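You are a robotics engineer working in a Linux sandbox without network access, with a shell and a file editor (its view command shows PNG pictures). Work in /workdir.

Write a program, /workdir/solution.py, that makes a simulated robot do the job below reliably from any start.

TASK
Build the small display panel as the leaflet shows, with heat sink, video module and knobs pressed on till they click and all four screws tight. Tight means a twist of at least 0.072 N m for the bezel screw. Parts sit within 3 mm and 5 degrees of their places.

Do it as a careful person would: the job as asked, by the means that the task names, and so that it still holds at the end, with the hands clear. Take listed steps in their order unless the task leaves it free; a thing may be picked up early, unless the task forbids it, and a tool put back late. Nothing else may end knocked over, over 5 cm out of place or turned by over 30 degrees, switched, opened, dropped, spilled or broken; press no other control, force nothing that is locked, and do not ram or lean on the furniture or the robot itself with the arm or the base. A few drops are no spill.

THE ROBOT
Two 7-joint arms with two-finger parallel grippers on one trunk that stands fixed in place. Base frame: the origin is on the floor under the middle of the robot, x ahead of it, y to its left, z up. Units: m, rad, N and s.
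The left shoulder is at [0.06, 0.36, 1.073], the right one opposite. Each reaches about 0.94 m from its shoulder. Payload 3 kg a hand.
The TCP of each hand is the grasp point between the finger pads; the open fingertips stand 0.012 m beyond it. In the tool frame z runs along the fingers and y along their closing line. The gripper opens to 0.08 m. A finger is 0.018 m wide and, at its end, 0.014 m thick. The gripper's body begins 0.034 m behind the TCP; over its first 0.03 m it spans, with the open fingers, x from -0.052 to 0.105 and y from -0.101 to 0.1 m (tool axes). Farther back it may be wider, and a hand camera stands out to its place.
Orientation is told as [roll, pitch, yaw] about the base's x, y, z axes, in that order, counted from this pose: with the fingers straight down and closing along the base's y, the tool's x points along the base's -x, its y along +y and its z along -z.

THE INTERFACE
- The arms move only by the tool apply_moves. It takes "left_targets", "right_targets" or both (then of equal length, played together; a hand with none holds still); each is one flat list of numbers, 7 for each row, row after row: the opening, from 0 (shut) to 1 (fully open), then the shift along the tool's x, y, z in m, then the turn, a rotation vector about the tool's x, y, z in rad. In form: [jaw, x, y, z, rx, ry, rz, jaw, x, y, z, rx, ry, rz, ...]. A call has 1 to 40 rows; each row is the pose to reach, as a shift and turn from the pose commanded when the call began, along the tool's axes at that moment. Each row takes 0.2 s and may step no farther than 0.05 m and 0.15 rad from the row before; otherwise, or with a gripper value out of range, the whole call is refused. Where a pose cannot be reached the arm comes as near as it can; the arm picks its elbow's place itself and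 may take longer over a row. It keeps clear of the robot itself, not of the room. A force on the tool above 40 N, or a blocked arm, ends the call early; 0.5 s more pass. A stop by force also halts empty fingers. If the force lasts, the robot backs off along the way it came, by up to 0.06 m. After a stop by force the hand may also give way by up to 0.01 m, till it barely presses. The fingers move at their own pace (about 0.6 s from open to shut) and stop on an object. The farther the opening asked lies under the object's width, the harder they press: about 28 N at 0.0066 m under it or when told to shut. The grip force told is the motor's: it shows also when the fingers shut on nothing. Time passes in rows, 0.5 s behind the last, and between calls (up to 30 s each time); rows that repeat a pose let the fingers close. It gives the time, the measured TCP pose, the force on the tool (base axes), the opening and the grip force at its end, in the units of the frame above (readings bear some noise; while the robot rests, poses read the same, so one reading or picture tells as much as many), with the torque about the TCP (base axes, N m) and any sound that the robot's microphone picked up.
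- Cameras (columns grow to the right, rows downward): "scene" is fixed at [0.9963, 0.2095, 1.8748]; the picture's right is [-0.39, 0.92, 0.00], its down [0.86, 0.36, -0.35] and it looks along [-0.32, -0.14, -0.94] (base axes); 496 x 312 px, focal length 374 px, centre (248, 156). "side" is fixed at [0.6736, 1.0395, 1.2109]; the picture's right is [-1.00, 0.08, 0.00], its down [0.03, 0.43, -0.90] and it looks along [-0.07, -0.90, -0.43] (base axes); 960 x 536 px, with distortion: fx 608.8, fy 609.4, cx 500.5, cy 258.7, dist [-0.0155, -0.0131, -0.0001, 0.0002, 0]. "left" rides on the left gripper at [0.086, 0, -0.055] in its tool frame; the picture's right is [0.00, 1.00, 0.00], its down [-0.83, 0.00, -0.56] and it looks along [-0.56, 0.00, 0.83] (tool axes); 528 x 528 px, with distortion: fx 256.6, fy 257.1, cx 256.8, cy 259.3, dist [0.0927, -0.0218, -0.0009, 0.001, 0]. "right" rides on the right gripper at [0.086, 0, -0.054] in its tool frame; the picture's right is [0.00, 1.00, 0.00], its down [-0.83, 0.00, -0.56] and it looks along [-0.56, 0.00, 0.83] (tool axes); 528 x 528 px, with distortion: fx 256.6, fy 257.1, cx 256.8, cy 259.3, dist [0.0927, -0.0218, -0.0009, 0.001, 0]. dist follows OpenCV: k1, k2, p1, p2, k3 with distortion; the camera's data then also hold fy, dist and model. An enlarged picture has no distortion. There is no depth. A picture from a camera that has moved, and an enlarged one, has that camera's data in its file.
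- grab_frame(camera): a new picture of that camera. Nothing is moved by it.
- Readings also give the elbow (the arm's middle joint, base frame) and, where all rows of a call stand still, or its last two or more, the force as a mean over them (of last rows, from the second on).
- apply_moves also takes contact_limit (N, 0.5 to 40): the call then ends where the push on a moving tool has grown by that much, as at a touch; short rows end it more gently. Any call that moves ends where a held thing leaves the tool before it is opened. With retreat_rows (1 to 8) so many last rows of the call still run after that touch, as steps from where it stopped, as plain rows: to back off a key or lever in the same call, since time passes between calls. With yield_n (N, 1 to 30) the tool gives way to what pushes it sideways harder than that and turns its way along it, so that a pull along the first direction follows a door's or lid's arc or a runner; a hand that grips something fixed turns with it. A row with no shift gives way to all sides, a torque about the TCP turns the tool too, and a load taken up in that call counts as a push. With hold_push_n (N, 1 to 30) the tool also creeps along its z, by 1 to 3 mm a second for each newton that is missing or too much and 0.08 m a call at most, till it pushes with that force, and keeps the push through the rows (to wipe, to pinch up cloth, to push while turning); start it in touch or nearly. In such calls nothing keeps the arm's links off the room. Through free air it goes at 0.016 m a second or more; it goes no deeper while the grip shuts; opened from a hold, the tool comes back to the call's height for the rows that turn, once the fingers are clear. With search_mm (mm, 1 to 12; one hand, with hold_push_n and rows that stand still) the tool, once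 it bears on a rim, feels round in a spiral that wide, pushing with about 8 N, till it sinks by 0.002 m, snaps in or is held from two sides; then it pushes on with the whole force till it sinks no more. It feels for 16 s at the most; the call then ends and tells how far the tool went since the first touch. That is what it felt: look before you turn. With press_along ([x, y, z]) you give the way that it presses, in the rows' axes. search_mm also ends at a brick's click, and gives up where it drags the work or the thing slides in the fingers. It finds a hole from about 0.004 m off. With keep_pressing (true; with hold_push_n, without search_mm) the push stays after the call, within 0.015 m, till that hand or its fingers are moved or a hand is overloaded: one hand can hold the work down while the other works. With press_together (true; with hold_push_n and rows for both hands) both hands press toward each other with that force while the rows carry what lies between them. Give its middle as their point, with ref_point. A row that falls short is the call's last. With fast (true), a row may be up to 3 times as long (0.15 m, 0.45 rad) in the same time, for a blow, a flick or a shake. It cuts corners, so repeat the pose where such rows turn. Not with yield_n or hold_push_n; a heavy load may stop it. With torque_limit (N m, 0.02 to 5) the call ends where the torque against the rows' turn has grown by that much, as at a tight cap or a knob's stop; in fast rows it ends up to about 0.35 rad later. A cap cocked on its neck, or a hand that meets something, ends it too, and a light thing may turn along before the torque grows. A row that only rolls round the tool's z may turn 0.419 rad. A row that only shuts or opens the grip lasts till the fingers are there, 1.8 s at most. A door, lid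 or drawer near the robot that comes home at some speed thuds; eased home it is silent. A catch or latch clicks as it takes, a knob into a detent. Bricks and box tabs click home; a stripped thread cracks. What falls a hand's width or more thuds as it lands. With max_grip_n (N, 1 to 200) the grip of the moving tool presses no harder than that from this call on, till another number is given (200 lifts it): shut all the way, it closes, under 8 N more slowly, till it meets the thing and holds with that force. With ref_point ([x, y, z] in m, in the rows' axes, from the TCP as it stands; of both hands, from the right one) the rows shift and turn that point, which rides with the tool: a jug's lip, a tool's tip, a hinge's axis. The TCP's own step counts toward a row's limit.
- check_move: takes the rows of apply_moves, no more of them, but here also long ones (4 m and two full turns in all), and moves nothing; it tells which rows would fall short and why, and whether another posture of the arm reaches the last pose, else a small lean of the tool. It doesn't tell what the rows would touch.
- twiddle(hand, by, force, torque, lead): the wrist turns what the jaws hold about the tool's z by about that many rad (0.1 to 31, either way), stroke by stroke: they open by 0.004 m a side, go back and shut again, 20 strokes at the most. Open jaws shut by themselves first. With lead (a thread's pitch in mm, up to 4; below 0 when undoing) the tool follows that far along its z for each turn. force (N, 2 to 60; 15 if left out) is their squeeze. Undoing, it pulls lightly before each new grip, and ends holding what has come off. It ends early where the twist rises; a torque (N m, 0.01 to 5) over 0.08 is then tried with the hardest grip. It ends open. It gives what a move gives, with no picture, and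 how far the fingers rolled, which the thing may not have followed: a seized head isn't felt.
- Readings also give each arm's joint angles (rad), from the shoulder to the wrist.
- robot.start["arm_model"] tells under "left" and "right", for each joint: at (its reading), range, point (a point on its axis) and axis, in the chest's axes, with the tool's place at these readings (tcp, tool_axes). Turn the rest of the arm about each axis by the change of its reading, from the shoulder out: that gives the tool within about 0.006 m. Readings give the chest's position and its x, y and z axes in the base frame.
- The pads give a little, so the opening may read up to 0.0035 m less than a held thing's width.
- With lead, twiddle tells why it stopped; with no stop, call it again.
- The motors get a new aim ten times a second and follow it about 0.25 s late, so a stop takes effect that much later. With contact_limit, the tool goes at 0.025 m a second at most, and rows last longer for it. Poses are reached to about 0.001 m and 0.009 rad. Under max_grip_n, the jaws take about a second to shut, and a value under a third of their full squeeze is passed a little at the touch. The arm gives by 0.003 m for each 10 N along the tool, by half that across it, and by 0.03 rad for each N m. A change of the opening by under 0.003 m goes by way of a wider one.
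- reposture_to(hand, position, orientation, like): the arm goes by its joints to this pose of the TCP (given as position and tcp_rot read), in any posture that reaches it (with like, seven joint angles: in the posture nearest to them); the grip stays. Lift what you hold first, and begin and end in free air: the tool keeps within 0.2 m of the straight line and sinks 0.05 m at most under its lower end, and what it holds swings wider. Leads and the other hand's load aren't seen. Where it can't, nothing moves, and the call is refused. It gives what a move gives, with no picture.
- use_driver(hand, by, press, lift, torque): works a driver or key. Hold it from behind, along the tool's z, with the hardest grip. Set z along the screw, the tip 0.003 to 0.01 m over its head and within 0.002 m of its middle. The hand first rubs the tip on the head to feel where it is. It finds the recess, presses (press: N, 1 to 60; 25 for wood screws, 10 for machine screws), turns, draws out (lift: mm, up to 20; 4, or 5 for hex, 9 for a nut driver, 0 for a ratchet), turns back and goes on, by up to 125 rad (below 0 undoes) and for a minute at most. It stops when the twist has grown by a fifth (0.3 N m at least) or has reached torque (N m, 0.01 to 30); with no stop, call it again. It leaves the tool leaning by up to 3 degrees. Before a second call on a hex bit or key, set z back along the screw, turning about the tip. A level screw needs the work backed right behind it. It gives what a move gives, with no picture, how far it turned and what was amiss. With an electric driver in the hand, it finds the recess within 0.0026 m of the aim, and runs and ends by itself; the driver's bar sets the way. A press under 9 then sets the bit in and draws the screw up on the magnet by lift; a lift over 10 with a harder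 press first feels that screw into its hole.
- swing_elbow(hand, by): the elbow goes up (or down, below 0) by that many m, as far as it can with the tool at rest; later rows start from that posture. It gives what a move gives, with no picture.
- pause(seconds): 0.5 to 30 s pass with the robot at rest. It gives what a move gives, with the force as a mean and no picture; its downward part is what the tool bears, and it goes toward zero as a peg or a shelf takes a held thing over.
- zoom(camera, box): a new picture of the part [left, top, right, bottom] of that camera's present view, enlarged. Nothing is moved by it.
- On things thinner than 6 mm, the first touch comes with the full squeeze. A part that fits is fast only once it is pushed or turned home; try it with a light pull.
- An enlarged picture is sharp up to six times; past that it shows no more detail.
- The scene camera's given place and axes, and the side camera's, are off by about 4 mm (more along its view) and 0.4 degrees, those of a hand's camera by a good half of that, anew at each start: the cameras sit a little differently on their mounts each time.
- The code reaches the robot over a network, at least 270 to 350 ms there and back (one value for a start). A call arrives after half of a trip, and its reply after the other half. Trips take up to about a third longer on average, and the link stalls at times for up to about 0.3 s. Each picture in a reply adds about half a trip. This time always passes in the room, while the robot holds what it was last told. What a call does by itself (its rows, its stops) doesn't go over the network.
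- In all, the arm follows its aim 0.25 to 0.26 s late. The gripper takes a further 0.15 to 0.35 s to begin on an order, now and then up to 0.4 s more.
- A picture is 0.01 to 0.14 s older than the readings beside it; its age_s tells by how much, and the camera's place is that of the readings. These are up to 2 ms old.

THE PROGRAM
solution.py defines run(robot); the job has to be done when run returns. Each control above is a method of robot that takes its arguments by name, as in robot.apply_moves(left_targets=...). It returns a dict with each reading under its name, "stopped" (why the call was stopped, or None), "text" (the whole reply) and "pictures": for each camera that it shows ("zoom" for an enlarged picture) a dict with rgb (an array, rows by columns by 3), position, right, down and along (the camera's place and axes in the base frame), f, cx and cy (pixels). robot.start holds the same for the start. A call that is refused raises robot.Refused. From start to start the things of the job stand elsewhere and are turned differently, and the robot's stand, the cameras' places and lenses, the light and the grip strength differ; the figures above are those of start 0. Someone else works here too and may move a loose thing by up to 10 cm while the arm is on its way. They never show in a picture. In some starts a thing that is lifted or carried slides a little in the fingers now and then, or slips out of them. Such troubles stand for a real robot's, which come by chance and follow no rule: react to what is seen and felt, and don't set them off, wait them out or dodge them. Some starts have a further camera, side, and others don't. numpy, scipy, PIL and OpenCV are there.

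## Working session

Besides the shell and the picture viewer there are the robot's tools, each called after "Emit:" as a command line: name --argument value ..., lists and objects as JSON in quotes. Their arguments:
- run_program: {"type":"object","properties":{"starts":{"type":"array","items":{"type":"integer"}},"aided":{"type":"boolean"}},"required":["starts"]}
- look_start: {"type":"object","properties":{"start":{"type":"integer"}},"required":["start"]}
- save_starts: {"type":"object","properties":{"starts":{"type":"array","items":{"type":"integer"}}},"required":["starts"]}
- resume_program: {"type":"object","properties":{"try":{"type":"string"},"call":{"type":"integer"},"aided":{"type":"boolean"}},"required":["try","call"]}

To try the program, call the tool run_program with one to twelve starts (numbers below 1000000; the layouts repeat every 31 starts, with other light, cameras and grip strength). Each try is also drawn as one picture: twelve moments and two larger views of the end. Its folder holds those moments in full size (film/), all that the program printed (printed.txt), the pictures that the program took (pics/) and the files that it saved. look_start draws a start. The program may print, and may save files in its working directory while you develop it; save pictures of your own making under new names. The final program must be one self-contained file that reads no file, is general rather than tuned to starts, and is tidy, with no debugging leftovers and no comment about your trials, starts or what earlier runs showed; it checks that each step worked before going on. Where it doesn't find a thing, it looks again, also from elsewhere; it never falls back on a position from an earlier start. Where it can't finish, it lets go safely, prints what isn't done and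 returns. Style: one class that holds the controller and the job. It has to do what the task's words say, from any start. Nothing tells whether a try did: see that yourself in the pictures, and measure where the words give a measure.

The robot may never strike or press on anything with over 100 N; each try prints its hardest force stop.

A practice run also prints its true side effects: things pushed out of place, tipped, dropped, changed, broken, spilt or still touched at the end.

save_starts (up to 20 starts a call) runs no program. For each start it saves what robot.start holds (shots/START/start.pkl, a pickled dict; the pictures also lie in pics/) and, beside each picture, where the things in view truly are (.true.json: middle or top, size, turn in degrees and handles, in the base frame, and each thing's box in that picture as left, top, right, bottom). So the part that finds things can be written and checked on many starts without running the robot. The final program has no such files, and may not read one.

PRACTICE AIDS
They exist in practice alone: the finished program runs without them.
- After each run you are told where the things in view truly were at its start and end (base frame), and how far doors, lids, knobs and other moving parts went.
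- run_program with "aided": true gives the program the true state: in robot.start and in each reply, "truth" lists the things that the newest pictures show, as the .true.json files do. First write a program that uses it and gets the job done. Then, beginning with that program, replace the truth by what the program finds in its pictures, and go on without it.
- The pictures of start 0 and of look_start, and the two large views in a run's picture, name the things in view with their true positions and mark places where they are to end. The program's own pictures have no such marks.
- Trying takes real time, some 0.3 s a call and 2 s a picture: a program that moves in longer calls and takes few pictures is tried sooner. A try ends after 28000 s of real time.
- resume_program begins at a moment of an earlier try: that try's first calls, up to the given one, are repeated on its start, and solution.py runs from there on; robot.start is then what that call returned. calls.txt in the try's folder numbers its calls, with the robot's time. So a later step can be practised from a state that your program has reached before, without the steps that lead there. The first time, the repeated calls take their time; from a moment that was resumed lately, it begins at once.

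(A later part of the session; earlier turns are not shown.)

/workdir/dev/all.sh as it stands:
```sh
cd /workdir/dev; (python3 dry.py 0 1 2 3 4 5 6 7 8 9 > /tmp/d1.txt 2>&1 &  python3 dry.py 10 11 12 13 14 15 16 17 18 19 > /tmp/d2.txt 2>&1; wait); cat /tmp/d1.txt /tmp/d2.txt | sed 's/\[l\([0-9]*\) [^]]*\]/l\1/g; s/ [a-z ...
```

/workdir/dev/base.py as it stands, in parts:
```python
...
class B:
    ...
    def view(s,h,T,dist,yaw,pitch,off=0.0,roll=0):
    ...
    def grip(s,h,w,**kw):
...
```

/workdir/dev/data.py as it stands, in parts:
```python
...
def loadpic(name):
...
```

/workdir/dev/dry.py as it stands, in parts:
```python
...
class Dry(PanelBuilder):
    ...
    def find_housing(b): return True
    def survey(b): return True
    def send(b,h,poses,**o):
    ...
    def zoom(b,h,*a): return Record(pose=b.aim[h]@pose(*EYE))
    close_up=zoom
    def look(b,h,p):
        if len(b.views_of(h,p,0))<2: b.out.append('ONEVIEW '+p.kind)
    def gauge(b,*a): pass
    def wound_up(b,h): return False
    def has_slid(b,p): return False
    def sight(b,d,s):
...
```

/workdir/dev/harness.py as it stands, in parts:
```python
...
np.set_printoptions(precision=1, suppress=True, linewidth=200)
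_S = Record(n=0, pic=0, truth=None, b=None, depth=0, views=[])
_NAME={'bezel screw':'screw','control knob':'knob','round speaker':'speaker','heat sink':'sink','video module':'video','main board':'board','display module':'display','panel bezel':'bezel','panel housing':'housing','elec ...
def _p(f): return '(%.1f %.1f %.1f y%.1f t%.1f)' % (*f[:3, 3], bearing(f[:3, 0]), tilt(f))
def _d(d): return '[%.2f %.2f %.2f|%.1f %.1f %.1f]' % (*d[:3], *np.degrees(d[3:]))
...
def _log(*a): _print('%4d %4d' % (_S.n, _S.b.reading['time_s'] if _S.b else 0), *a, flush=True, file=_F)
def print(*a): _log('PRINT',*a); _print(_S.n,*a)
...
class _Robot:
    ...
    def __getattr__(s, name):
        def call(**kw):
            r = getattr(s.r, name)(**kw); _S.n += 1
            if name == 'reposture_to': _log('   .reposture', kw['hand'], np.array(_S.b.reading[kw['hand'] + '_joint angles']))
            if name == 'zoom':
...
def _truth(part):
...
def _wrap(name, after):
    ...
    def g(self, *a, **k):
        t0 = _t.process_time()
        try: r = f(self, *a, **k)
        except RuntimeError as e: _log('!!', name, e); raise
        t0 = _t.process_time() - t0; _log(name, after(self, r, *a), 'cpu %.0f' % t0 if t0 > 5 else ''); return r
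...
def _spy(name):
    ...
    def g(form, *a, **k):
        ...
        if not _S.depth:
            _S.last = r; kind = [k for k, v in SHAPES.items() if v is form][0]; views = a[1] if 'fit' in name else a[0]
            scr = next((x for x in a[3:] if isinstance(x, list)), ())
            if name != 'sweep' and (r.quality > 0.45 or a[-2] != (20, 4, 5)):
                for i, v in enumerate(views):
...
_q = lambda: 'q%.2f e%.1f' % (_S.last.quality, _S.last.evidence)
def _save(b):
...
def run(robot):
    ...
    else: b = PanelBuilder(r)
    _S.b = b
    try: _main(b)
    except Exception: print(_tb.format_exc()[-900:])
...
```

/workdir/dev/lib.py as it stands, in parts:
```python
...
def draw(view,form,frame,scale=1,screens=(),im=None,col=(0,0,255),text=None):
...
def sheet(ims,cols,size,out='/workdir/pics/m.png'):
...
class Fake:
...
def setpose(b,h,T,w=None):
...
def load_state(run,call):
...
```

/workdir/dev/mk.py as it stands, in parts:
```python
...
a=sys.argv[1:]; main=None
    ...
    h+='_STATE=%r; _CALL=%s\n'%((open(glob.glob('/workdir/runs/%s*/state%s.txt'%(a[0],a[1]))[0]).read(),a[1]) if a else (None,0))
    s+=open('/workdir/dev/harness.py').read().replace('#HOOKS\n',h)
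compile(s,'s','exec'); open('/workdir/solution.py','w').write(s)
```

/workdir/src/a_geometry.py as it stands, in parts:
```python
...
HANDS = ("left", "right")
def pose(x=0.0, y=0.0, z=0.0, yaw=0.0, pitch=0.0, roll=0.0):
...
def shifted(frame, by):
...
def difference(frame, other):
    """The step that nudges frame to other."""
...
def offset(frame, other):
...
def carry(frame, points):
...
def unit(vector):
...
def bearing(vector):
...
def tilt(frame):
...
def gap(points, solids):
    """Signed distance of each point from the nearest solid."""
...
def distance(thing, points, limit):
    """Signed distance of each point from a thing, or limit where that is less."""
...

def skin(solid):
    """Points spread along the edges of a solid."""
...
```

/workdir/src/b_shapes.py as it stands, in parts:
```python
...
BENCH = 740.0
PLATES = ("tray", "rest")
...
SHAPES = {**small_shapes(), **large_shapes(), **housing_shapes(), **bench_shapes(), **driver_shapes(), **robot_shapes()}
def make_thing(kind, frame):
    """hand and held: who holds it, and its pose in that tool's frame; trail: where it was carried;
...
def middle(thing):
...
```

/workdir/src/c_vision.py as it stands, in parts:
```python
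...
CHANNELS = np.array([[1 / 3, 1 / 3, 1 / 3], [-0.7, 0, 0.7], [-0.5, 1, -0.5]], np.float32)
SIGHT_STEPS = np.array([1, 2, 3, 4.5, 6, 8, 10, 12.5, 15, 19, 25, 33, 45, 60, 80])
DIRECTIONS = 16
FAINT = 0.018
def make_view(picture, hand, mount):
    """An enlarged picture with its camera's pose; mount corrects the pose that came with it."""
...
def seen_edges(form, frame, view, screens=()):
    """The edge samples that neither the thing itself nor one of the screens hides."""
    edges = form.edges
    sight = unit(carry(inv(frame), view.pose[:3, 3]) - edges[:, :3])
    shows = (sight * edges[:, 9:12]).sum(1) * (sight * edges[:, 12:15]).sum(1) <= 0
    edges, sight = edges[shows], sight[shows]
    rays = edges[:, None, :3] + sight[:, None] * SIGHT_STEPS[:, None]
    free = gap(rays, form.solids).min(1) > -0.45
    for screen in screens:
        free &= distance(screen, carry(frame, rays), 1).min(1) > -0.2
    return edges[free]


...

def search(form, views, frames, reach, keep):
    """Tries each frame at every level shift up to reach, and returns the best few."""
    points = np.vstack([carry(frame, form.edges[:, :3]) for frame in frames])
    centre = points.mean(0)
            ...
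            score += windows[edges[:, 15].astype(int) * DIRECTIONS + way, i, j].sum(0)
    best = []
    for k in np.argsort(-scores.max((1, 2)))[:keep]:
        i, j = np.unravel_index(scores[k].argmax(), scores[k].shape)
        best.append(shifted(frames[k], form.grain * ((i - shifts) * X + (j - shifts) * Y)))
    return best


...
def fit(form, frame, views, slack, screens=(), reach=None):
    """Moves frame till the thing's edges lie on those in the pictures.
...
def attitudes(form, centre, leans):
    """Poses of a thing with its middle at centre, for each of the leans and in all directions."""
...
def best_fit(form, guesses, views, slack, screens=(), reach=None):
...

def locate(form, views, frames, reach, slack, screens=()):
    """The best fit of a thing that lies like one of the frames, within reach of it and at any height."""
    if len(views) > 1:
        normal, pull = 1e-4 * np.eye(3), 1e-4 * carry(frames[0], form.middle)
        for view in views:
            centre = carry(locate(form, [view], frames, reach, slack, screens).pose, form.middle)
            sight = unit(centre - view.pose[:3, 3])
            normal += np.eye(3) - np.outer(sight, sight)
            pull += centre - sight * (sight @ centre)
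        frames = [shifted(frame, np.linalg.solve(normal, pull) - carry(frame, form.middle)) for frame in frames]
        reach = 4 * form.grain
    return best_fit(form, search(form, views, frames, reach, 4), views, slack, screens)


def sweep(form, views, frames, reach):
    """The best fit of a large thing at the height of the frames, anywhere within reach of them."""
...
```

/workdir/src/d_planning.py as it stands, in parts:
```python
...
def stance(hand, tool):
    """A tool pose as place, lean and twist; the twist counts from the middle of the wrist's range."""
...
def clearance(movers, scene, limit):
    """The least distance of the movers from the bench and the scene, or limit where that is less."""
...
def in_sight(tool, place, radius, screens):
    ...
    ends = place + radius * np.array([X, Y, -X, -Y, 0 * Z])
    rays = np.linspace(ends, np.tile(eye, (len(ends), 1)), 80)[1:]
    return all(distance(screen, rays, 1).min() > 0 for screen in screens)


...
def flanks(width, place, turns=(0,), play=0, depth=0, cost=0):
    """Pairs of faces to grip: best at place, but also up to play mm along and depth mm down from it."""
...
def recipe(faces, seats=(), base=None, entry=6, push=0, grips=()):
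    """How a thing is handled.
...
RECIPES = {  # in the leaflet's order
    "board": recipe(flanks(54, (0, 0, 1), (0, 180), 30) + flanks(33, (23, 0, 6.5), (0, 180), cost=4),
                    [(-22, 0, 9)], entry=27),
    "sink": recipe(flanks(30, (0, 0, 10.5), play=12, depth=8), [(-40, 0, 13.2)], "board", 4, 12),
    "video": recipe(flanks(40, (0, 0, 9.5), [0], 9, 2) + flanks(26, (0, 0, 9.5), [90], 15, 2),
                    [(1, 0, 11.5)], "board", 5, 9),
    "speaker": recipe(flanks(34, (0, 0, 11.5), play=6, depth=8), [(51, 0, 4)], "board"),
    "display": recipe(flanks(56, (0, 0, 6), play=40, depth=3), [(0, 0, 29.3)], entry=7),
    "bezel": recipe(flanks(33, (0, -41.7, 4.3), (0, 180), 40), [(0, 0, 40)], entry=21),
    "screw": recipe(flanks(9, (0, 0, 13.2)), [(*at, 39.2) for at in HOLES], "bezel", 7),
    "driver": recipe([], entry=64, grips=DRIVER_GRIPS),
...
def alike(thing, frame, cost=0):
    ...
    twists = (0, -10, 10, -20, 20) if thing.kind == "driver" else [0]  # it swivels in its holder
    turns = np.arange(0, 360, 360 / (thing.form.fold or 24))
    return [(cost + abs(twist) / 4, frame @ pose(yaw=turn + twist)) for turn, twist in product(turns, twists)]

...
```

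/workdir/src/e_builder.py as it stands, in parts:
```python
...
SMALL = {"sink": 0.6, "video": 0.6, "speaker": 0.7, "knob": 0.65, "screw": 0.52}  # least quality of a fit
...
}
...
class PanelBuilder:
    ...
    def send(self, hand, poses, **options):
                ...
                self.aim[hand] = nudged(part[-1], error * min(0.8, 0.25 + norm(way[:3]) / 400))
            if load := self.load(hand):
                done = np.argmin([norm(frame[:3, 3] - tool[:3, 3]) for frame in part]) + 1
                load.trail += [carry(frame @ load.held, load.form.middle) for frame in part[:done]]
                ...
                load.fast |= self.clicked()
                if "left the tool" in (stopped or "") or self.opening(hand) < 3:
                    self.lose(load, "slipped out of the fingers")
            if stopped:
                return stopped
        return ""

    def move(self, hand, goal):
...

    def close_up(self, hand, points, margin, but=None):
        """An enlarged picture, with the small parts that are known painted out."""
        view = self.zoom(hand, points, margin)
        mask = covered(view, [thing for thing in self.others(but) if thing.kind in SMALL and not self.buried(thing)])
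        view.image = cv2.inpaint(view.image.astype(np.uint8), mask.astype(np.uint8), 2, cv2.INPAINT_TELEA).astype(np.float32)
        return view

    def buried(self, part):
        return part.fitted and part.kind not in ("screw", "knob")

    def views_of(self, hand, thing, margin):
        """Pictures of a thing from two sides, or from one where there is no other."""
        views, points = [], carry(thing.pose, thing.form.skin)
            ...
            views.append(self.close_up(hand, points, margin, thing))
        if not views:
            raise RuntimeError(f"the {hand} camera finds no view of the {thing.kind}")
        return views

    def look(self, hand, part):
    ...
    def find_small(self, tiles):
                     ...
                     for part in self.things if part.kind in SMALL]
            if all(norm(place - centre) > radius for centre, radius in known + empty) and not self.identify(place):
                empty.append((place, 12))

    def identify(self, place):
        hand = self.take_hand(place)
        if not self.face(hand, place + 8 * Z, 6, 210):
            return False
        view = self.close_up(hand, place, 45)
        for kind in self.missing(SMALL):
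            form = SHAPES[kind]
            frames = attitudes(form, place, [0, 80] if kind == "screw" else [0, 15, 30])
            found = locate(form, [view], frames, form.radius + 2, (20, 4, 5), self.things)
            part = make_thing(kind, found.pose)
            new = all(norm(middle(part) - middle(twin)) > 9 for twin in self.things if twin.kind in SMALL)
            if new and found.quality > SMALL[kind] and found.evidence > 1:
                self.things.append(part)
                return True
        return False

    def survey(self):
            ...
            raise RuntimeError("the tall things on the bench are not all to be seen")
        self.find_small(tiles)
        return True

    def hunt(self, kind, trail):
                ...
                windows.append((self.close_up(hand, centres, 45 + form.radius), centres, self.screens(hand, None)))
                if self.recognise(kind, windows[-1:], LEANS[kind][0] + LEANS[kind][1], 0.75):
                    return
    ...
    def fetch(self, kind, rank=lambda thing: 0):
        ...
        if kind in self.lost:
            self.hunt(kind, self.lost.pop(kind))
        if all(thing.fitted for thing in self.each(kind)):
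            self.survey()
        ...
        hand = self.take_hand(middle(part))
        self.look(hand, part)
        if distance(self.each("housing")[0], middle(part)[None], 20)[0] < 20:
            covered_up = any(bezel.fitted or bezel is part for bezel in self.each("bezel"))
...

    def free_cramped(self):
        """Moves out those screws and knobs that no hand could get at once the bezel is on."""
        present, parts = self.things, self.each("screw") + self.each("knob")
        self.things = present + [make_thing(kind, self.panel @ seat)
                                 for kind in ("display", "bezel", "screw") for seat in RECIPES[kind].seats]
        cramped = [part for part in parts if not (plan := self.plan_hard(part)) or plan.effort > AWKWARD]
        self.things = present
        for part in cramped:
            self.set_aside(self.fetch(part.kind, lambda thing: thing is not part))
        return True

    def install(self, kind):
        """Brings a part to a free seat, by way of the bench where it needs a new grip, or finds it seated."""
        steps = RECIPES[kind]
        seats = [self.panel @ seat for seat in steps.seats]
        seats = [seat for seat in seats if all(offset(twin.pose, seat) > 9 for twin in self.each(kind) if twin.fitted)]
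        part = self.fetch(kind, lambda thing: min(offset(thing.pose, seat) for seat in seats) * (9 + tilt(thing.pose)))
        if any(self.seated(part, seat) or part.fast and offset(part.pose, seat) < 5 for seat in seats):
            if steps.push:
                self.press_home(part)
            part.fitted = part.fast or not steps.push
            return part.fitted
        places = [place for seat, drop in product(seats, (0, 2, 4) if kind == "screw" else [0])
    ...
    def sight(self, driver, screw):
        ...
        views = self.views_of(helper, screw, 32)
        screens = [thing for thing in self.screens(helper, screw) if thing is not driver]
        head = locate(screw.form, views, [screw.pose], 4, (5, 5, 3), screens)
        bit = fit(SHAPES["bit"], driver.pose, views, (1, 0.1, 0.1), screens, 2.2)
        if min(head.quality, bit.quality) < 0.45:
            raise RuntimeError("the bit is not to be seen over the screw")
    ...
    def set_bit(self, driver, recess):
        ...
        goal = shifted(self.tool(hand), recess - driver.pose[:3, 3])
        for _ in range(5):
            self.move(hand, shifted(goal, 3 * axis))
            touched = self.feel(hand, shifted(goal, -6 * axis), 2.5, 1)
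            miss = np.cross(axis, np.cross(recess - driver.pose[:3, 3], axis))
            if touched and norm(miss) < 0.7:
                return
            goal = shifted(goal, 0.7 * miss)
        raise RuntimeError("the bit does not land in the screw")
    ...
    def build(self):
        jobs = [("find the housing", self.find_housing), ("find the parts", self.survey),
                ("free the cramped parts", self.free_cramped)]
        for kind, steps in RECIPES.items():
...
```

```bash
cd /workdir && cp -r src /tmp/src_033 && python3 - <<'E'
import re
def sub(f,a,b,n=1):
    s=open(f).read(); assert s.count(a)>=1,(f,a); s=s.replace(a,b) if n==0 else s.replace(a,b,n); open(f,'w').write(s)
g='src/a_geometry.py'; v='src/c_vision.py'; p='src/d_planning.py'; e='src/e_builder.py'
sub(g,'''def skin(solid):''','''def hidden(thing, points, eye, graze=0.2):
    """Which of the points a thing hides from the eye. A line of sight may cut graze mm into it."""
    solids, back = thing.form.solids, inv(thing.pose)
    points, eye = carry(back, points), carry(back, eye)
    sight = unit(eye - points) + 1e-9
    middles, halves = (solids[:, :3] - points[:, None]) / sight[:, None], solids[:, 3:6] / np.abs(sight[:, None])
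    enter = (middles - halves).max(2).clip(1)
    leave = np.minimum((middles + halves).min(2), norm(eye - points, axis=1)[:, None])
    rays, met = np.nonzero(enter < leave)
    chords = points[rays] + sight[rays] * np.linspace(enter[rays, met], leave[rays, met], 5)[..., None]
    covered = np.zeros(len(points), bool)
    covered[rays[gap(chords, solids).min(0) < -graze]] = True
    return covered


def skin(solid):''')
sub(g,'''    covered = np.zeros(len(points), bool)
    covered[rays[gap(chords, solids).min(0) < -graze]] = True
    return covered
''','''    return np.bincount(rays[gap(chords, solids).min(0) < -graze], minlength=len(points)) > 0
''')
sub(v,'''SIGHT_STEPS = np.array([1, 2, 3, 4.5, 6, 8, 10, 12.5, 15, 19, 25, 33, 45, 60, 80])
''','')
sub(v,'''    edges = form.edges
    sight = unit(carry(inv(frame), view.pose[:3, 3]) - edges[:, :3])
    shows = (sight * edges[:, 9:12]).sum(1) * (sight * edges[:, 12:15]).sum(1) <= 0
    edges, sight = edges[shows], sight[shows]
    rays = edges[:, None, :3] + sight[:, None] * SIGHT_STEPS[:, None]
    free = gap(rays, form.solids).min(1) > -0.45
    for screen in screens:
        free &= distance(screen, carry(frame, rays), 1).min(1) > -0.2
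    return edges[free]
''','''    edges, eye = form.edges, view.pose[:3, 3]
    sight = carry(inv(frame), eye) - edges[:, :3]
    edges = edges[(sight * edges[:, 9:12]).sum(1) * (sight * edges[:, 12:15]).sum(1) <= 0]
    places, centre = carry(frame, edges[:, :3]), carry(frame, form.middle)
    free = ~hidden(Record(form=form, pose=frame), places, eye, 0.45)
    for screen in screens:
        if norm(np.cross(middle(screen) - eye, unit(centre - eye))) < screen.form.radius + form.radius:
            free &= ~hidden(screen, places, eye)
    return edges[free]
''')
sub(p,'''    rays = np.linspace(ends, np.tile(eye, (len(ends), 1)), 80)[1:]
    return all(distance(screen, rays, 1).min() > 0 for screen in screens)
''','''    return not any(hidden(screen, ends + unit(eye - ends), eye).any() for screen in screens)
''')
E
cat > dev/t10.py <<'E'
from lib import *
import time
b=load_state('033_start5',246)
import json
for l in open('/workdir/runs/033_start5/calls.txt').read().split('\n')[243:253]: print(l[:150])
E
python3 dev/t10.py; ls runs/033_start5/pics | grep -A8 -B8 276_zoom.json | tr '\n' ' '; cat runs/033_start5/pics/276_zoom.json
```

```text
244 430.1 s zoom
245 430.7 s zoom
246 431.3 s zoom
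247 432.0 s zoom
248 432.6 s check_move
249 435.1 s apply_moves
250 435.4 s zoom
251 437.3 s zoom
252 438.2 s check_move
253 442.0 s apply_moves
268_zoom.json 268_zoom.png 271_zoom.json 271_zoom.png 274_zoom.json 274_zoom.png 275_zoom.json 275_zoom.png 276_zoom.json 276_zoom.png 279_zoom.json 279_zoom.png 280_zoom.json 280_zoom.png 281_zoom.json 281_zoom.png 282_zoom.json {"position": [0.6049, -0.359, 1.1016], "right": [-0.0038, 1.0, -0.0008], "down": [0.828, 0.0036, 0.5608], "along": [0.5608, 0.0014, -0.828], "f": 1591.3, "cx": -0.1, "cy": 1362.9, "age_s": 0.085}
```

```bash
cd /workdir && cat > dev/ed.py <<'E'
F=dict(a='a_geometry',b='b_shapes',c='c_vision',d='d_planning',e='e_builder')
def sub(k,a,b):
    f='/workdir/src/%s.py'%F[k] if k in F else k; s=open(f).read(); assert s.count(a)==1,(f,s.count(a),a); open(f,'w').write(s.replace(a,b))
def redef(k,name,text):
    """replaces a function or method"""
    import re
    f='/workdir/src/%s.py'%F[k]; s=open(f).read(); m=re.search(r'^( *)def %s\(.*?\n(?=\n+\1(def |# |[A-Z_]+ = |class )|\n+(def |# |[A-Z_]+ = |class )|\Z)'%name,s,re.S|re.M); assert m,name
    open(f,'w').write(s[:m.start()]+text.strip('\n')+'\n'+s[m.end():] if text else s[:m.start()]+s[m.end():].lstrip('\n'))
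E
cd dev && python3 - <<'E'
from ed import *
sub('e','''            if stopped:
                return stopped
        return ""
''','''            elif dropped:  # late news of a slip that is already known
                return self.send(hand, poses[first:], **options)
            if stopped:
                return stopped
        return ""
''')
sub('e','''            if load := self.load(hand):
                done =''','''            dropped = "left the tool" in (stopped or "")
            if load := self.load(hand):
                done =''')
sub('e','''if "left the tool" in (stopped or "") or self.opening''','''if dropped or self.opening''')
redef('e','close_up','''
    def close_up(self, hand, points, margin, but=None):
        """An enlarged picture with the other known small parts painted out, lest they be taken for the one sought."""
        view = self.zoom(hand, points, margin)
        decoys = [part for part in self.others(but) if part.kind in SMALL and not self.concealed(part, view)]
        mask = (covered(view, decoys) & ~covered(view, [but] if but else [])).astype(np.uint8)
        view.image = cv2.inpaint(view.image.astype(np.uint8), mask, 2, cv2.INPAINT_TELEA).astype(np.float32)
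        return view
''')
redef('e','buried','''
    def concealed(self, part, view):
        points = carry(part.pose, part.form.skin)
        return np.any([hidden(thing, points, view.pose[:3, 3]) for thing in self.others(part)], 0).mean() > 0.85
''')
sub('e','''        if not views:
            raise RuntimeError(f"the {hand} camera finds no view of the {thing.kind}")
''','')
sub('e','''"""Pictures of a thing from two sides, or from one where there is no other."""''','''"""Pictures of a thing from two sides, as far as the hand can get them."""''')
redef('e','look','''
    def credit(self, kind, found, but=None):
        """The evidence of a fit, or none where that would put the thing into the bench or into something else."""
        part = make_thing(kind, found.pose)
        solid = [thing for thing in self.others(but) if thing.kind not in PLATES]
        depth = -min(distance(thing, middle(part)[None], 0)[0] for thing in solid)
        return 0 if depth > 4.5 or clearance([part], [], 0) < -7 else found.evidence

    def look(self, hand, part):
        """Measures a part's pose from two sides, and tells whether it is there."""
        views, screens, fits = self.views_of(hand, part, 22), self.screens(hand, part), []
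        if not views:
            return False
        for leans in LEANS[part.kind]:
            frames = [part.pose] + attitudes(part.form, middle(part), leans)
            fits.append(locate(part.form, views, frames, 20, (20, 20, 5), screens))
            found = max(fits, key=lambda each: self.credit(part.kind, each, part))
            if found.quality > 0.8:
                break
        if found.quality < 0.53 or self.credit(part.kind, found, part) < 1.8:
            return False
        backwards = part.kind in ONE_WAY and found.pose[:3, 0] @ self.panel[:3, 0] < 0
        part.pose, part.trail = found.pose @ pose(yaw=180 * backwards), []
        return True
''')
redef('e','identify','''
    def identify(self, place):
        hand = self.take_hand(place)
        if not self.face(hand, place + 8 * Z, 6, 210):
            return False
        window = Record(view=self.close_up(hand, place, 45), centres=[place], screens=self.screens(hand, None))
        for kind in self.missing(SMALL):
            found = self.recognise(kind, window, sum(LEANS[kind][:self.surveys], ()), SHAPES[kind].radius + 2)
            part = make_thing(kind, found.pose)
            new = all(norm(middle(part) - middle(twin)) > 9 for twin in self.things if twin.kind in SMALL)
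            if new and found.quality > SMALL[kind] and self.credit(kind, found) > 1:
                self.things.append(part)
                return True
        return False
''')
redef('e','hunt','''
    def windows(self, form, trail):
        """Pictures of patches of the bench ever farther from a trail, each with the heights that a thing may lie at."""
        grid = [np.r_[np.median(trail, 0)[:2] + by, BENCH + 8] for by in product(range(-280, 281, 70), repeat=2)]
        offs = [norm((trail - place)[:, :2], axis=1) for place in grid]
        for off, place in sorted(zip(offs, grid), key=lambda pair: pair[0].min() + pair[0].mean()):
            if off.min() < 150:
                near_panel = distance(self.each("housing")[0], place[None], 50)[0] < 50
                centres = [place + rise * Z for rise in range(0, 70 if near_panel else 20, 16)]
                hand = self.take_hand(place)
                if self.face(hand, centres[-1], 0, 180 + form.radius):
                    view = self.close_up(hand, centres, 45 + form.radius)
                    yield Record(view=view, centres=centres, screens=self.screens(hand, None))

    def hunt(self, kind):
        """Looks for a thing that has fallen or was moved: first as it may well lie, then in any way."""
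        likely, possible, unlikely = LEANS[kind]
        windows, tried = [], []

        def confirmed(found, least):
            part = make_thing(kind, found.pose)
            if self.credit(kind, found) < least or any(norm(middle(part) - place) < 10 for place in tried):
                return False
            tried.append(middle(part))
            self.things.append(part)
            if not self.look(self.take_hand(middle(part)), part):
                self.things.pop()
            return self.things[-1] is part

        for window in self.windows(SHAPES[kind], self.lost[kind]):
            windows.append(window)
            if confirmed(self.recognise(kind, window, likely + possible), 2.2):
                break
        else:
            fits = [self.recognise(kind, window, likely + possible + unlikely) for window in windows]
            for found in sorted(fits, key=lambda each: -self.credit(kind, each))[:6]:
                if confirmed(found, 0.5):
                    break
        del self.lost[kind]
''')
redef('e','recognise','''
    def recognise(self, kind, window, leans, reach=42):
        form = SHAPES[kind]
        fits = [locate(form, [window.view], attitudes(form, centre, leans), reach, (20, 6, 5), window.screens)
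                for centre in window.centres]
        return max(fits, key=lambda found: self.credit(kind, found))
''')
sub('e','''            self.hunt(kind, self.lost.pop(kind))
''','''            self.hunt(kind)
''')
sub('e','''        self.look(hand, part)
''','''        if not self.look(hand, part):
            self.lose(part, "is not where it was")
''')
redef('c','locate','''
def locate(form, views, frames, reach, slack, screens=()):
    """The best fit of a thing that lies like one of the frames, within reach of it and at any height."""
    if len(views) == 1:
        return best_fit(form, search(form, views, frames, reach, 4), views, slack, screens)
    centres = [carry(locate(form, [view], frames, reach, slack, screens).pose, form.middle) for view in views]
    sights = [unit(centre - view.pose[:3, 3]) for centre, view in zip(centres, views)]
    normals = [1.0001 * np.eye(3) - np.outer(sight, sight) for sight in sights]
    crossing = np.linalg.solve(sum(normals), sum(normal @ centre for normal, centre in zip(normals, centres)))
    guesses = search(form, views, frames, reach, 2)
    for centre in [crossing] + [centre for centre in centres if norm(centre - crossing) > 3 * form.grain]:
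        moved = [shifted(frame, centre - carry(frame, form.middle)) for frame in frames]
        guesses += search(form, views, moved, 6 * form.grain, 3)
    return best_fit(form, guesses, views, slack, screens)
''')
sub('b','''HOLES =''','''ONE_WAY = ("display", "bezel")  # these look the same either way round, but go in the way they are laid out
HOLES =''')
sub('d','''    turns = np.arange(0, 360, 360 / (thing.form.fold or 24))
''','''    turns = [0] if thing.kind in ONE_WAY else np.arange(0, 360, 360 / (thing.form.fold or 24))
''')
sub('d','''recipe(flanks(56, (0, 0, 6), play=40, depth=3)''','''recipe(flanks(56, (0, 0, 6), (0, 180), 40, 3)''')
sub('d','''    "bezel": recipe(flanks(33, (0, -41.7, 4.3), (0, 180), 40), [(0, 0, 40)], entry=21),
''','''    "bezel": recipe([flank for y in (-41.7, 41.7) for flank in flanks(33, (0, y, 4.3), (0, 180), 40)],
                    [(0, 0, 40)], entry=21),
''')
sub('e','''        if min(head.quality, bit.quality) < 0.45:''','''        if min(head.quality, bit.quality) < 0.45:''')
sub('e','''        screens = [thing for thing in self.screens(helper, screw) if thing is not driver]
''','''        if not views:
            raise RuntimeError("there is no view of the screw")
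        screens = [thing for thing in self.screens(helper, screw) if thing is not driver]
''')
sub('e','''        for _ in range(5):
            self.move(hand, shifted(goal, 3 * axis))''','''        for tolerance in (0.7, 0.8, 1.0, 1.2, 1.4):
            self.move(hand, shifted(goal, 3 * axis))''')
sub('e','''norm(miss) < 0.7:
                return
            goal = shifted(goal, 0.7 * miss)''','''norm(miss) < tolerance:
                return
            goal = shifted(goal, 0.6 * miss)''')
redef('e','free_cramped','''
    def free_cramped(self):
        """Moves out a screw or knob that no hand could get at once the bezel is on, till there is none."""
        for kind in list(self.lost):
            self.hunt(kind)
        present, parts = self.things, self.each("screw") + self.each("knob")
        self.things = present + [make_thing(kind, self.panel @ seat)
                                 for kind in ("display", "bezel", "screw") for seat in RECIPES[kind].seats]
        cramped = next((part for part in parts if not (plan := self.plan_hard(part)) or plan.effort > AWKWARD), None)
        self.things = present
        if cramped:
            self.set_aside(self.fetch(cramped.kind, lambda thing: thing is not cramped))
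        return not cramped

    def take_stock(self):
        """Finds all parts, with up to three surveys, and makes them easy to get at."""
        self.survey()
        if self.missing(RECIPES) and self.surveys < 3:
            return False
        self.persist(self.free_cramped)
        return True
''')
sub('e','''        self.find_small(tiles)
        return True
''','''        self.find_small(tiles)
''')
sub('e','''("find the parts", self.survey),
                ("free the cramped parts", self.free_cramped)]''','''("find the parts", self.take_stock)]''')
sub('e','tries=8','tries=12')
E
cat > hooks.py <<'E'
_wrap('find_housing', lambda s, r: (_p(s.panel), *[_d(difference(pose(), s.mount[h]) * [1, 1, 1, 17.45, 17.45, 17.45]) for h in HANDS], _save(s)))
_wrap('find_large', lambda s, r, k, *a: (k, _q(), _p(_S.last.pose)))
_wrap('identify', lambda s, r, p: '%s %s %s' % (s.things[-1].kind, _q(), _p(s.things[-1].pose)) if r else 'nothing at %s' % p)
_wrap('survey', lambda s, r, *a: (s.missing([*SMALL, *LARGE]), _save(s)))
_wrap('hunt', lambda s, r, k: '%s -> %s %s' % (k, s.things[-1].kind, _p(s.things[-1].pose)))
def _best(s, p):
    f = max(_S.fits, key=lambda f: s.credit(p.kind, f, p)) if _S.fits else None
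    return 'q%.2f e%.1f' % (f.quality, s.credit(p.kind, f, p)) if f else 'noview'
_wrap('look', lambda s, r, h, p: '%s %s %s %s rel %s %s' % (p.kind, h, 'ok' if r else 'NO', _best(s, p), _p(inv(s.panel) @ p.pose), _truth(p)))
_wrap('gauge', lambda s, r, h, k: '%s %s %s %s' % (k, h, _q(), _p(s.panel)))
_wrap('plan', lambda s, r, p, *t: r and '%s %s w%d cost %.1f grip %.0f pick %s' % (p.kind, r.hand, r.grip.width, r.effort, 180 - tilt(r.grip.frame), stance(r.hand, r.start @ r.grip.frame)[3:]))
_wrap('close_on', lambda s, r, p, h, g, st: 'w %.1f hover %s off %s' % (s.opening(h), _q(), _d(difference(inv(g.frame), inv(s.tool(h)) @ st))))
def _pre(name):
    f = getattr(PanelBuilder, name)
    def g(self, p): _S.before = p.pose; return f(self, p)
    setattr(PanelBuilder, name, g)
_pre('has_slid')
_wrap('has_slid', lambda s, r, p: '%s %s %s %s %s at %s' % (p.kind, r, _q(), _d(difference(inv(s.tool(p.hand)) @ _S.before, inv(s.tool(p.hand)) @ _S.last.pose)), _truth(p), stance(p.hand, s.tool(p.hand))[3:].round()))
_wrap('press_home', lambda s, r, p: p.fast)
_wrap('set_aside', lambda s, r, p: _p(inv(s.panel) @ p.pose))
_wrap('free_cramped', lambda s, r: (r, _save(s)))
_wrap('install', lambda s, r, k, *a: (k, '=========' if r else '', _save(s)))
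_wrap('sight', lambda s, r, d, sc: '%s %s lean %.0f screw %s %s' % (_q(), _d(difference(d.pose, _S.last.pose)), tilt(d.pose), _p(inv(s.panel) @ sc.pose), _truth(sc)))
_wrap('set_bit', lambda s, r, d, rc: rc - d.pose[:3, 3])
_wrap('tighten', lambda s, r, seat: (bool(r), _q(), _p(inv(s.panel) @ _S.last.pose), _truth(make_thing('screw', _S.last.pose)), '=========', _save(s)))
_wrap('stow_driver', lambda s, r: (r, _save(s)))
_wrap('recover', lambda s, r: _save(s))
_V = open('views.pkl', 'wb')
def _keep():
    f = PanelBuilder.zoom
    def g(s, hand, points, margin):
        v = f(s, hand, points, margin); fr = [x for x in _tb.extract_stack() if x.name in vars(PanelBuilder)]
        _pk.dump(dict(n=_S.n, by=[x.name for x in fr][-4:], hand=hand, pose=v.pose, told=v.told, focal=v.focal, centre=v.centre, points=np.atleast_2d(points)[:6], truth=_S.truth, lost=list(s.lost), part=_S.part and (_S.part.kind, _S.part.pose), panel=s.panel,
                      things=[(t.kind, t.pose, t.fitted, t.hand) for t in s.things], arms={h: (s.tool(h), s.opening(h)) for h in HANDS}), _V); _V.flush(); return v
    PanelBuilder.zoom = g
_keep()
def _build(b, go_on=False, skip=()):
    old = b.persist; done = {k: sum(t.fitted for t in b.each(k)) for k in RECIPES}; resumed = b.surveys
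    def persist(step, *a, **k):
        if step == b.find_housing and b.panel is not None: return True
        if step == b.take_stock and resumed: return done['board'] or old(b.free_cramped) or True
        if step == b.install and done[a[0]]: done[a[0]] -= 1; return True
        if step == b.install and a[0] in skip or step in (b.tighten, b.stow_driver) and 'driver' in skip: return True
        if step == b.tighten and [t for t in b.each('screw') if t.fast and offset(b.panel @ a[0], t.pose) < 12]: return True
        r = old(step, *a, **k)
        if not r: print('GAVE UP', a[:1] if step == b.install else '')
        return r or go_on and step == b.install and a[0] in SMALL
    b.persist = persist
    b.build()
def _turn_over(b, kind, leans):
    """puts a part on the bench with one of the leans"""
    def step():
        part = b.fetch(kind, lambda t: -tilt(t.pose)); places = [p for p in b.spare_places(part) if round(tilt(p[1])) in leans]
        b.pick(part, b.plan_hard(part, places)); b.put(part, places); _log('TURNED', kind, _p(inv(b.panel) @ part.pose), _save(b)); return True
    return b.persist(step, tries=3)
_main = _build
E
python3 - <<'E'
from ed import *
h='/workdir/dev/harness.py'
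sub(h,"depth=0, views=[])","depth=0, fits=[], part=None, drops={}, rng=np.random.default_rng(0))")
sub(h,'''            r = getattr(s.r, name)(**kw); _S.n += 1
''','''            drop = False
            if name == 'apply_moves' and len(kw) == 1:
                key = next(iter(kw)); h = key[:-8]; rows = np.reshape(kw[key], (-1, 7)); load = _S.b.load(h)
                if load and _S.drops.get(load.kind) and len(rows) > 5 and _S.rng.random() < 0.6:
                    i = _S.rng.integers(len(rows) - 1); rows = np.vstack([rows] + [rows[-1]] * 9)[:i + 7]; rows[i:i + 4, 0] = min(1, (_S.b.opening(h) + 14) / 80)
                    kw[key] = [float(x) for x in np.vstack([rows] + [rows[-1]] * 3).ravel()]; drop = True; _S.drops[load.kind] -= 1
            r = getattr(s.r, name)(**kw); _S.n += 1
            if drop:
                _log('INJECTED', load.kind, 'w %.1f' % (r[h + '_gripper_width'] * 1e3))
                r = dict(r, stopped='the held thing left the tool' if r[h + '_gripper_width'] < 0.003 else 'cut short')
''')
sub(h,'''        t0 = _t.process_time()
        try:''','''        t0 = _t.process_time()
        if name in ('look', 'has_slid'): _S.fits = []; _S.part = a[-1]
        try:''')
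sub(h,"_S.last = r; kind","_S.last = r; _S.fits = _S.fits[-9:] + [r]; kind")
sub(h,"(r.quality > 0.45 or a[-2] != (20, 4, 5))","(r.quality > 0.55 or a[-2] != (20, 6, 5))")
sub(h,"    _S.b = b\n","    _S.b = b; _S.start = _STARTS.get(round(robot.start['left_position'][0] * 1e3 + robot.start['right_position'][1] * 1e3, 1)); _S.rng = np.random.default_rng(_SEED + (_S.start or 0))\n")
sub('/workdir/dev/mk.py',"    s+=open(","""    import pickle,time
    h+='_SEED=%d; _STARTS=%r\\n'%(time.time()%1e5,{round(float(d['left_position'][0]*1e3+d['right_position'][1]*1e3),1):i for i in range(20) for d in [pickle.load(open('/workdir/shots/%d/start.pkl'%i,'rb'))]})
    s+=open(""")
d='/workdir/dev/dry.py'
sub(d,"b.out.append('ONEVIEW '+p.kind)\n","b.out.append('ONEVIEW '+p.kind)\n        if p.kind in ONE_WAY and p.pose[:3,0]@b.panel[:3,0]<0: p.pose=p.pose@pose(yaw=180)\n        return True\n")
sub(d,"def survey(b): return True","def survey(b): b.surveys+=1")
E
cat >> lib.py <<'E'

def records(run):
    """the zoom records of a run, each with .view and a builder in the state of that moment"""
    import json
    J=[(f[:-5],json.load(open(f))) for f in sorted(glob.glob('/workdir/runs/%s/pics/*zoom.json'%run))]; f=open('/workdir/runs/%s/views.pkl'%run,'rb'); out=[]; used=set()
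    while True:
        try: d=Record(**pickle.load(f))
        except Exception: return out
        d.file=next((n for n,j in J if n not in used and abs(j['f']-d.focal)<0.2 and abs(j['cx']-0.5-d.centre[0])<0.2 and norm(np.array(j['position'])*1e3-d.told[:3,3])<0.2),None); used.add(d.file); d.run=run; out.append(d)
def view_of(d): return Record(image=cv2.imread(d.file+'.png')[:,:,::-1].astype(np.float32),hand=d.hand,told=d.told,pose=d.pose,focal=d.focal,centre=d.centre)
def builder_of(d):
    b=PanelBuilder.__new__(PanelBuilder); b.reading={}; b.robot=Fake(); b.aim={}; b.jaw={}; b.things=[]; b.panel=d.panel; b.lost={}; b.surveys=1
    for k,P,fi,h in d.things: b.things.append(make_thing(k,P)); b.things[-1].fitted=fi; b.things[-1].hand=h
    for h,(T,w) in d.arms.items(): b.jaw[h]=w; setpose(b,h,T)
    return b
E
cat > t10.py <<'E'
from lib import *
import time
b=load_state('033_start5',246)
import json
part=b.each('speaker')[0]
vs=[make_view(loadpic('/workdir/runs/033_start5/pics/%d_zoom'%i),'right',b.mount['right']) for i in (283,286)]
b.views_of=lambda *a: vs; b.screens=lambda h,p: b.others(p)
t=time.time(); print(b.look('right',part),middle(part),tilt(part.pose),time.time()-t)
r=fit(part.form,part.pose,vs,(20,20,5),b.others(part)); print(r.quality,r.evidence)
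sheet([draw(v,part.form,part.pose) for v in vs],2,400)
E
python3 t10.py
```

```text
False [ 674.04 -203.6   760.3 ] 18.359113435930528 2.517646312713623
0.43673644851710747 -0.5916201685648572
```

View /workdir/pics/m.png

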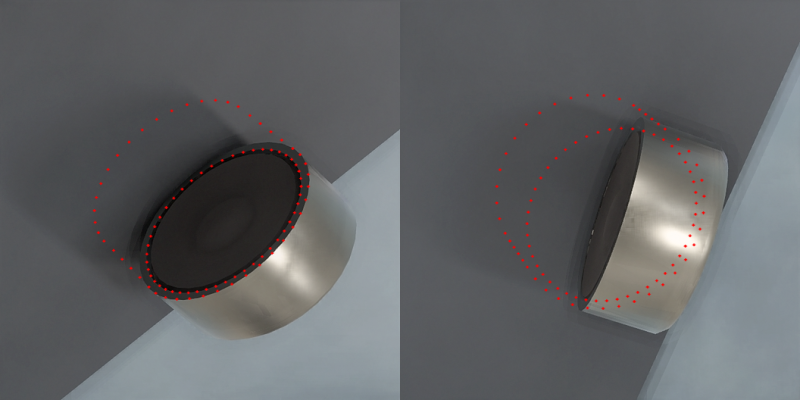

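```bash
cd /workdir/dev && cat > t10.py <<'E'
from lib import *
import time
b=load_state('033_start5',246)
part=b.each('speaker')[0]; F=part.form; scr=b.others(part)
vs=[make_view(loadpic('/workdir/runs/033_start5/pics/%d_zoom'%i),'right',b.mount['right']) for i in (283,286)]
c=np.array([673,-195,768.]); ims=[]
for cc in (c,middle(part)):
  fr=attitudes(F,cc,[90])
  for V in (vs[:1],vs[1:],vs):
    g=search(F,V,fr,20,4); r=best_fit(F,g,V,(20,20,5),scr); print([(carry(x,F.middle).round(),round(bearing(x[:3,2]))) for x in g[:2]],'->',carry(r.pose,F.middle),round(tilt(r.pose)),round(bearing(r.pose[:3,2])),r.quality.round(2),r.evidence.round(1))
    ims.append(draw(V[-1],F,r.pose,im=draw(V[-1],F,g[0],col=(0,255,0))))
sheet(ims,3,400)
E
python3 t10.py
```

```text
[(array([ 673., -196.,  768.]), -87), (array([ 674., -196.,  768.]), -94)] -> [ 673.52 -191.95  762.67] 89 -90 0.79 2.7
[(array([ 672., -195.,  768.]), -90), (array([ 674., -196.,  768.]), -87)] -> [ 674.28 -194.2   763.6 ] 89 -89 0.85 3.3
[(array([ 673., -196.,  768.]), -90), (array([ 673., -196.,  768.]), -87)] -> [ 673.23 -194.65  766.76] 90 -89 0.8 4.4
[(array([ 674., -189.,  760.]), -90), (array([ 673., -189.,  760.]), -87)] -> [ 673.66 -190.61  760.76] 85 -90 0.67 1.7
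[(array([ 676., -193.,  760.]), -90), (array([ 676., -195.,  760.]), -87)] -> [ 674.84 -193.93  763.25] 90 -90 0.8 2.8
[(array([ 673., -195.,  760.]), -94), (array([ 675., -193.,  760.]), -90)] -> [ 674.9  -193.84  762.9 ] 90 -90 0.56 1.0
```

View /workdir/pics/m.png

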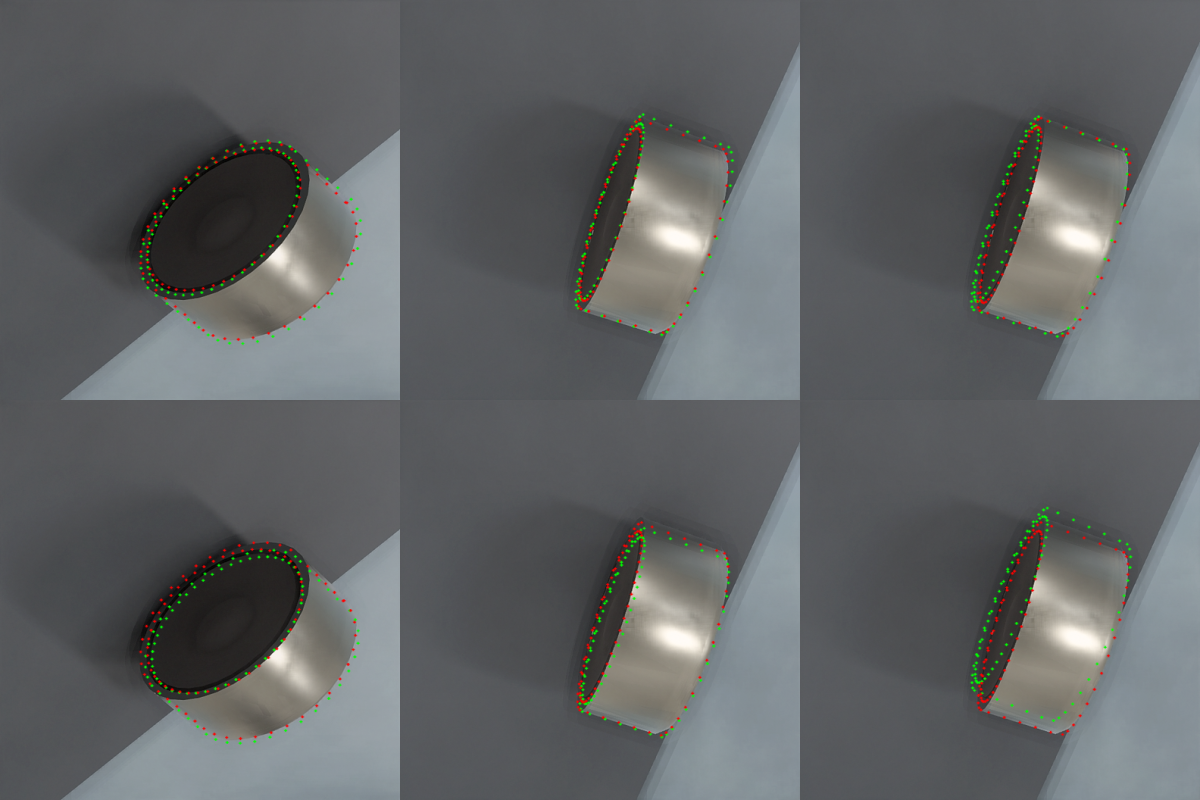

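```bash
cd /workdir/dev && python3 - <<'E'
from ed import *
sub('c','''def search(form, views, frames, reach, keep):
    """Tries each frame at every level shift up to reach, and returns the best few."""
''','''def scan(form, views, frames, reach):
    """Tries each frame at every level shift up to reach, and returns it at its best, with a score."""
''')
sub('c','''    best = []
    for k in np.argsort(-scores.max((1, 2)))[:keep]:
        i, j = np.unravel_index(scores[k].argmax(), scores[k].shape)
        best.append(shifted(frames[k], form.grain * ((i - shifts) * X + (j - shifts) * Y)))
    return best
''','''    cells = [np.array(np.unravel_index(score.argmax(), score.shape)) - shifts for score in scores]
    return [(score.max(), shifted(frame, form.grain * np.r_[cell, 0]))
            for score, frame, cell in zip(scores, frames, cells)]


def ranked(pairs):
    """The items of (score, item) pairs, from the highest score down."""
    return [item for _, item in sorted(pairs, key=lambda pair: -pair[0])]


def search(form, views, frames, reach, keep):
    return ranked(scan(form, views, frames, reach))[:keep]
''')
redef('c','locate','''
def crossing(form, views, sightings):
    """Where the lines of sight meet to a thing that was seen in each view, scored lower where they miss."""
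    centres = [carry(frame, form.middle) for _, frame in sightings]
    sights = [unit(centre - view.pose[:3, 3]) for centre, view in zip(centres, views)]
    normals = [1.0001 * np.eye(3) - np.outer(sight, sight) for sight in sights]
    place = np.linalg.solve(sum(normals), sum(normal @ centre for normal, centre in zip(normals, centres)))
    miss = norm(normals[0] @ (place - centres[0])) / form.grain
    return sum(score for score, _ in sightings) / (1 + (miss / 5) ** 2), place


def locate(form, views, frames, reach, slack, screens=()):
    """The best fit of a thing that lies like one of the frames, within reach of it; with two views, at any height."""
    guesses = search(form, views, frames, reach, 4)
    if len(views) > 1:
        scans = [scan(form, [view], frames, reach) for view in views]
        first, *rest = ranked(crossing(form, views, sightings) for sightings in zip(*scans))
        for centre in [first] + [place for place in rest if norm(place - first) > 4 * form.grain][:2]:
            moved = [shifted(frame, centre - carry(frame, form.middle)) for frame in frames]
            guesses += search(form, views, moved, 4 * form.grain, 3)
    return best_fit(form, guesses, views, slack, screens)
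''')
E
cat > t10.py <<'E'
from lib import *
import time
b=load_state('033_start5',246)
part=b.each('speaker')[0]
vs=[make_view(loadpic('/workdir/runs/033_start5/pics/%d_zoom'%i),'right',b.mount['right']) for i in (283,286)]
b.views_of=lambda *a: vs; b.screens=lambda h,p: b.others(p)
t=time.time(); print(b.look('right',part),middle(part),tilt(part.pose),time.time()-t)
r=fit(part.form,part.pose,vs,(20,20,5),b.others(part)); print(r.quality,r.evidence)
E
python3 t10.py; time bash all.sh
```

```text
True [ 673.23 -194.64  766.75] 89.7368266465368 1.6207852363586426
0.7771682720791784 4.0637150024341135
0 rows 2402 cpu 16 sin:r15/8 scr:r5/5 scr:r20/20 dri:r40/40 l0 l0 l0 l0 kno:r30/30 The panel is built.
1 rows 2428 cpu 19 vid:r15/12 scr:l5/5 scr:r5/5 scr:r20/20 dri:r40/40 l0 l0 l0 l0 The panel is built.
2 rows 2324 cpu 15 dri:r40/40 l0 l0 l0 l0 The panel is built.
3 rows 2369 cpu 15 scr:r10/10 dri:r40/40 l0 l0 l0 l0 kno:r15/15 The panel is built.
4 rows 2491 cpu 28 sin:r21/21 dri:r45/45 l0 l0 l0 l0 kno:r10/10 The panel is built.
5 rows 2494 cpu 57 vid:l20/12 spe:r0/34 scr:r15/15 scr:r83/0 dri:r40/40 l0 l0 l0 l0 kno:r15/15 The panel is built.
6 rows 2529 cpu 30 sin:r30/30 scr:r5/5 scr:r20/20 dri:r50/50 l0 l0 l0 l0 kno:l35/35 The panel is built.
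7 rows 2626 cpu 53 vid:r0/1 spe:l5/5 scr:r20/20 scr:r35/35 dri:r50/50 l0 l0 l0 l5 kno:r21/21 kno:r5/5 The panel is built.
8 rows 2458 cpu 16 dri:r40/40 l0 l0 l0 l0 kno:r5/5 The panel is built.
9 rows 2473 cpu 71 scr:r5/5 dri:r40/40 l0 l0 l0 l0 The panel is built.
10 rows 2521 cpu 17 vid:r25/11 spe:l15/15 scr:r25/25 dri:r45/45 l0 l0 l0 l13 kno:r15/15 The panel is built.
11 rows 2589 cpu 87 sin:l0/32 vid:l0/3 scr:r25/25 scr:l79/1 dri:r40/40 l0 l0 l0 l0 kno:r30/30 The panel is built.
12 rows 1636 cpu 12 vid:l5/33 spe:r10/10 dis:l5/5 scr:l5/5 scr:r10/10 scr:r20/20 Setback: no hand can grip the driver Not done: tighten screw 1, tighten screw 2, tighten screw 3,
13 rows 2430 cpu 17 vid:r0/1 dri:r40/40 l0 l0 l0 l0 kno:l25/25 The panel is built.
14 rows 2443 cpu 16 vid:r0/1 dri:r40/40 l0 l0 l0 l0 The panel is built.
15 rows 2470 cpu 19 sin:r5/5 scr:l15/15 dri:r40/40 l0 l0 l0 l0 The panel is built.
16 rows 2536 cpu 44 kno:l24/24 dri:r40/40 l0 l0 l0 l0 The panel is built.
17 rows 2577 cpu 22 vid:r0/1 scr:r10/10 scr:r5/5 dri:r40/40 l0 l0 l0 l0 kno:r15/15 The panel is built.
18 rows 2308 cpu 16 sin:r15/15 dri:r40/40 l0 l0 l0 l0 The panel is built.
19 rows 2405 cpu 112 vid:l0/1 scr:r20/20 dri:r40/40 l0 l0 l0 l0 kno:l0/33 The panel is built.
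real	6m5.875s
user	11m27.079s
sys	0m0.108s
```

```bash
cd /workdir && python3 dev/mk.py -m "if _S.start in (0, 13, 14):
    b.persist(b.find_housing); b.persist(b.take_stock)
    for k in ('video', 'sink', 'speaker', 'knob'):
        _turn_over(b, k, (90, 98, 106))
        if _S.start: _turn_over(b, k, (180,))
    _turn_over(b, 'screw', (83, 95))
    _build(b, True, ['driver'])
else:
    _S.drops = dict(board=1, sink=2, video=2, speaker=2, display=1, bezel=1, screw=2, knob=2, driver=1)
    _build(b, True, [] if _S.start in (2, 8, 18) else ['driver'])"
```

```text
(no output)
```

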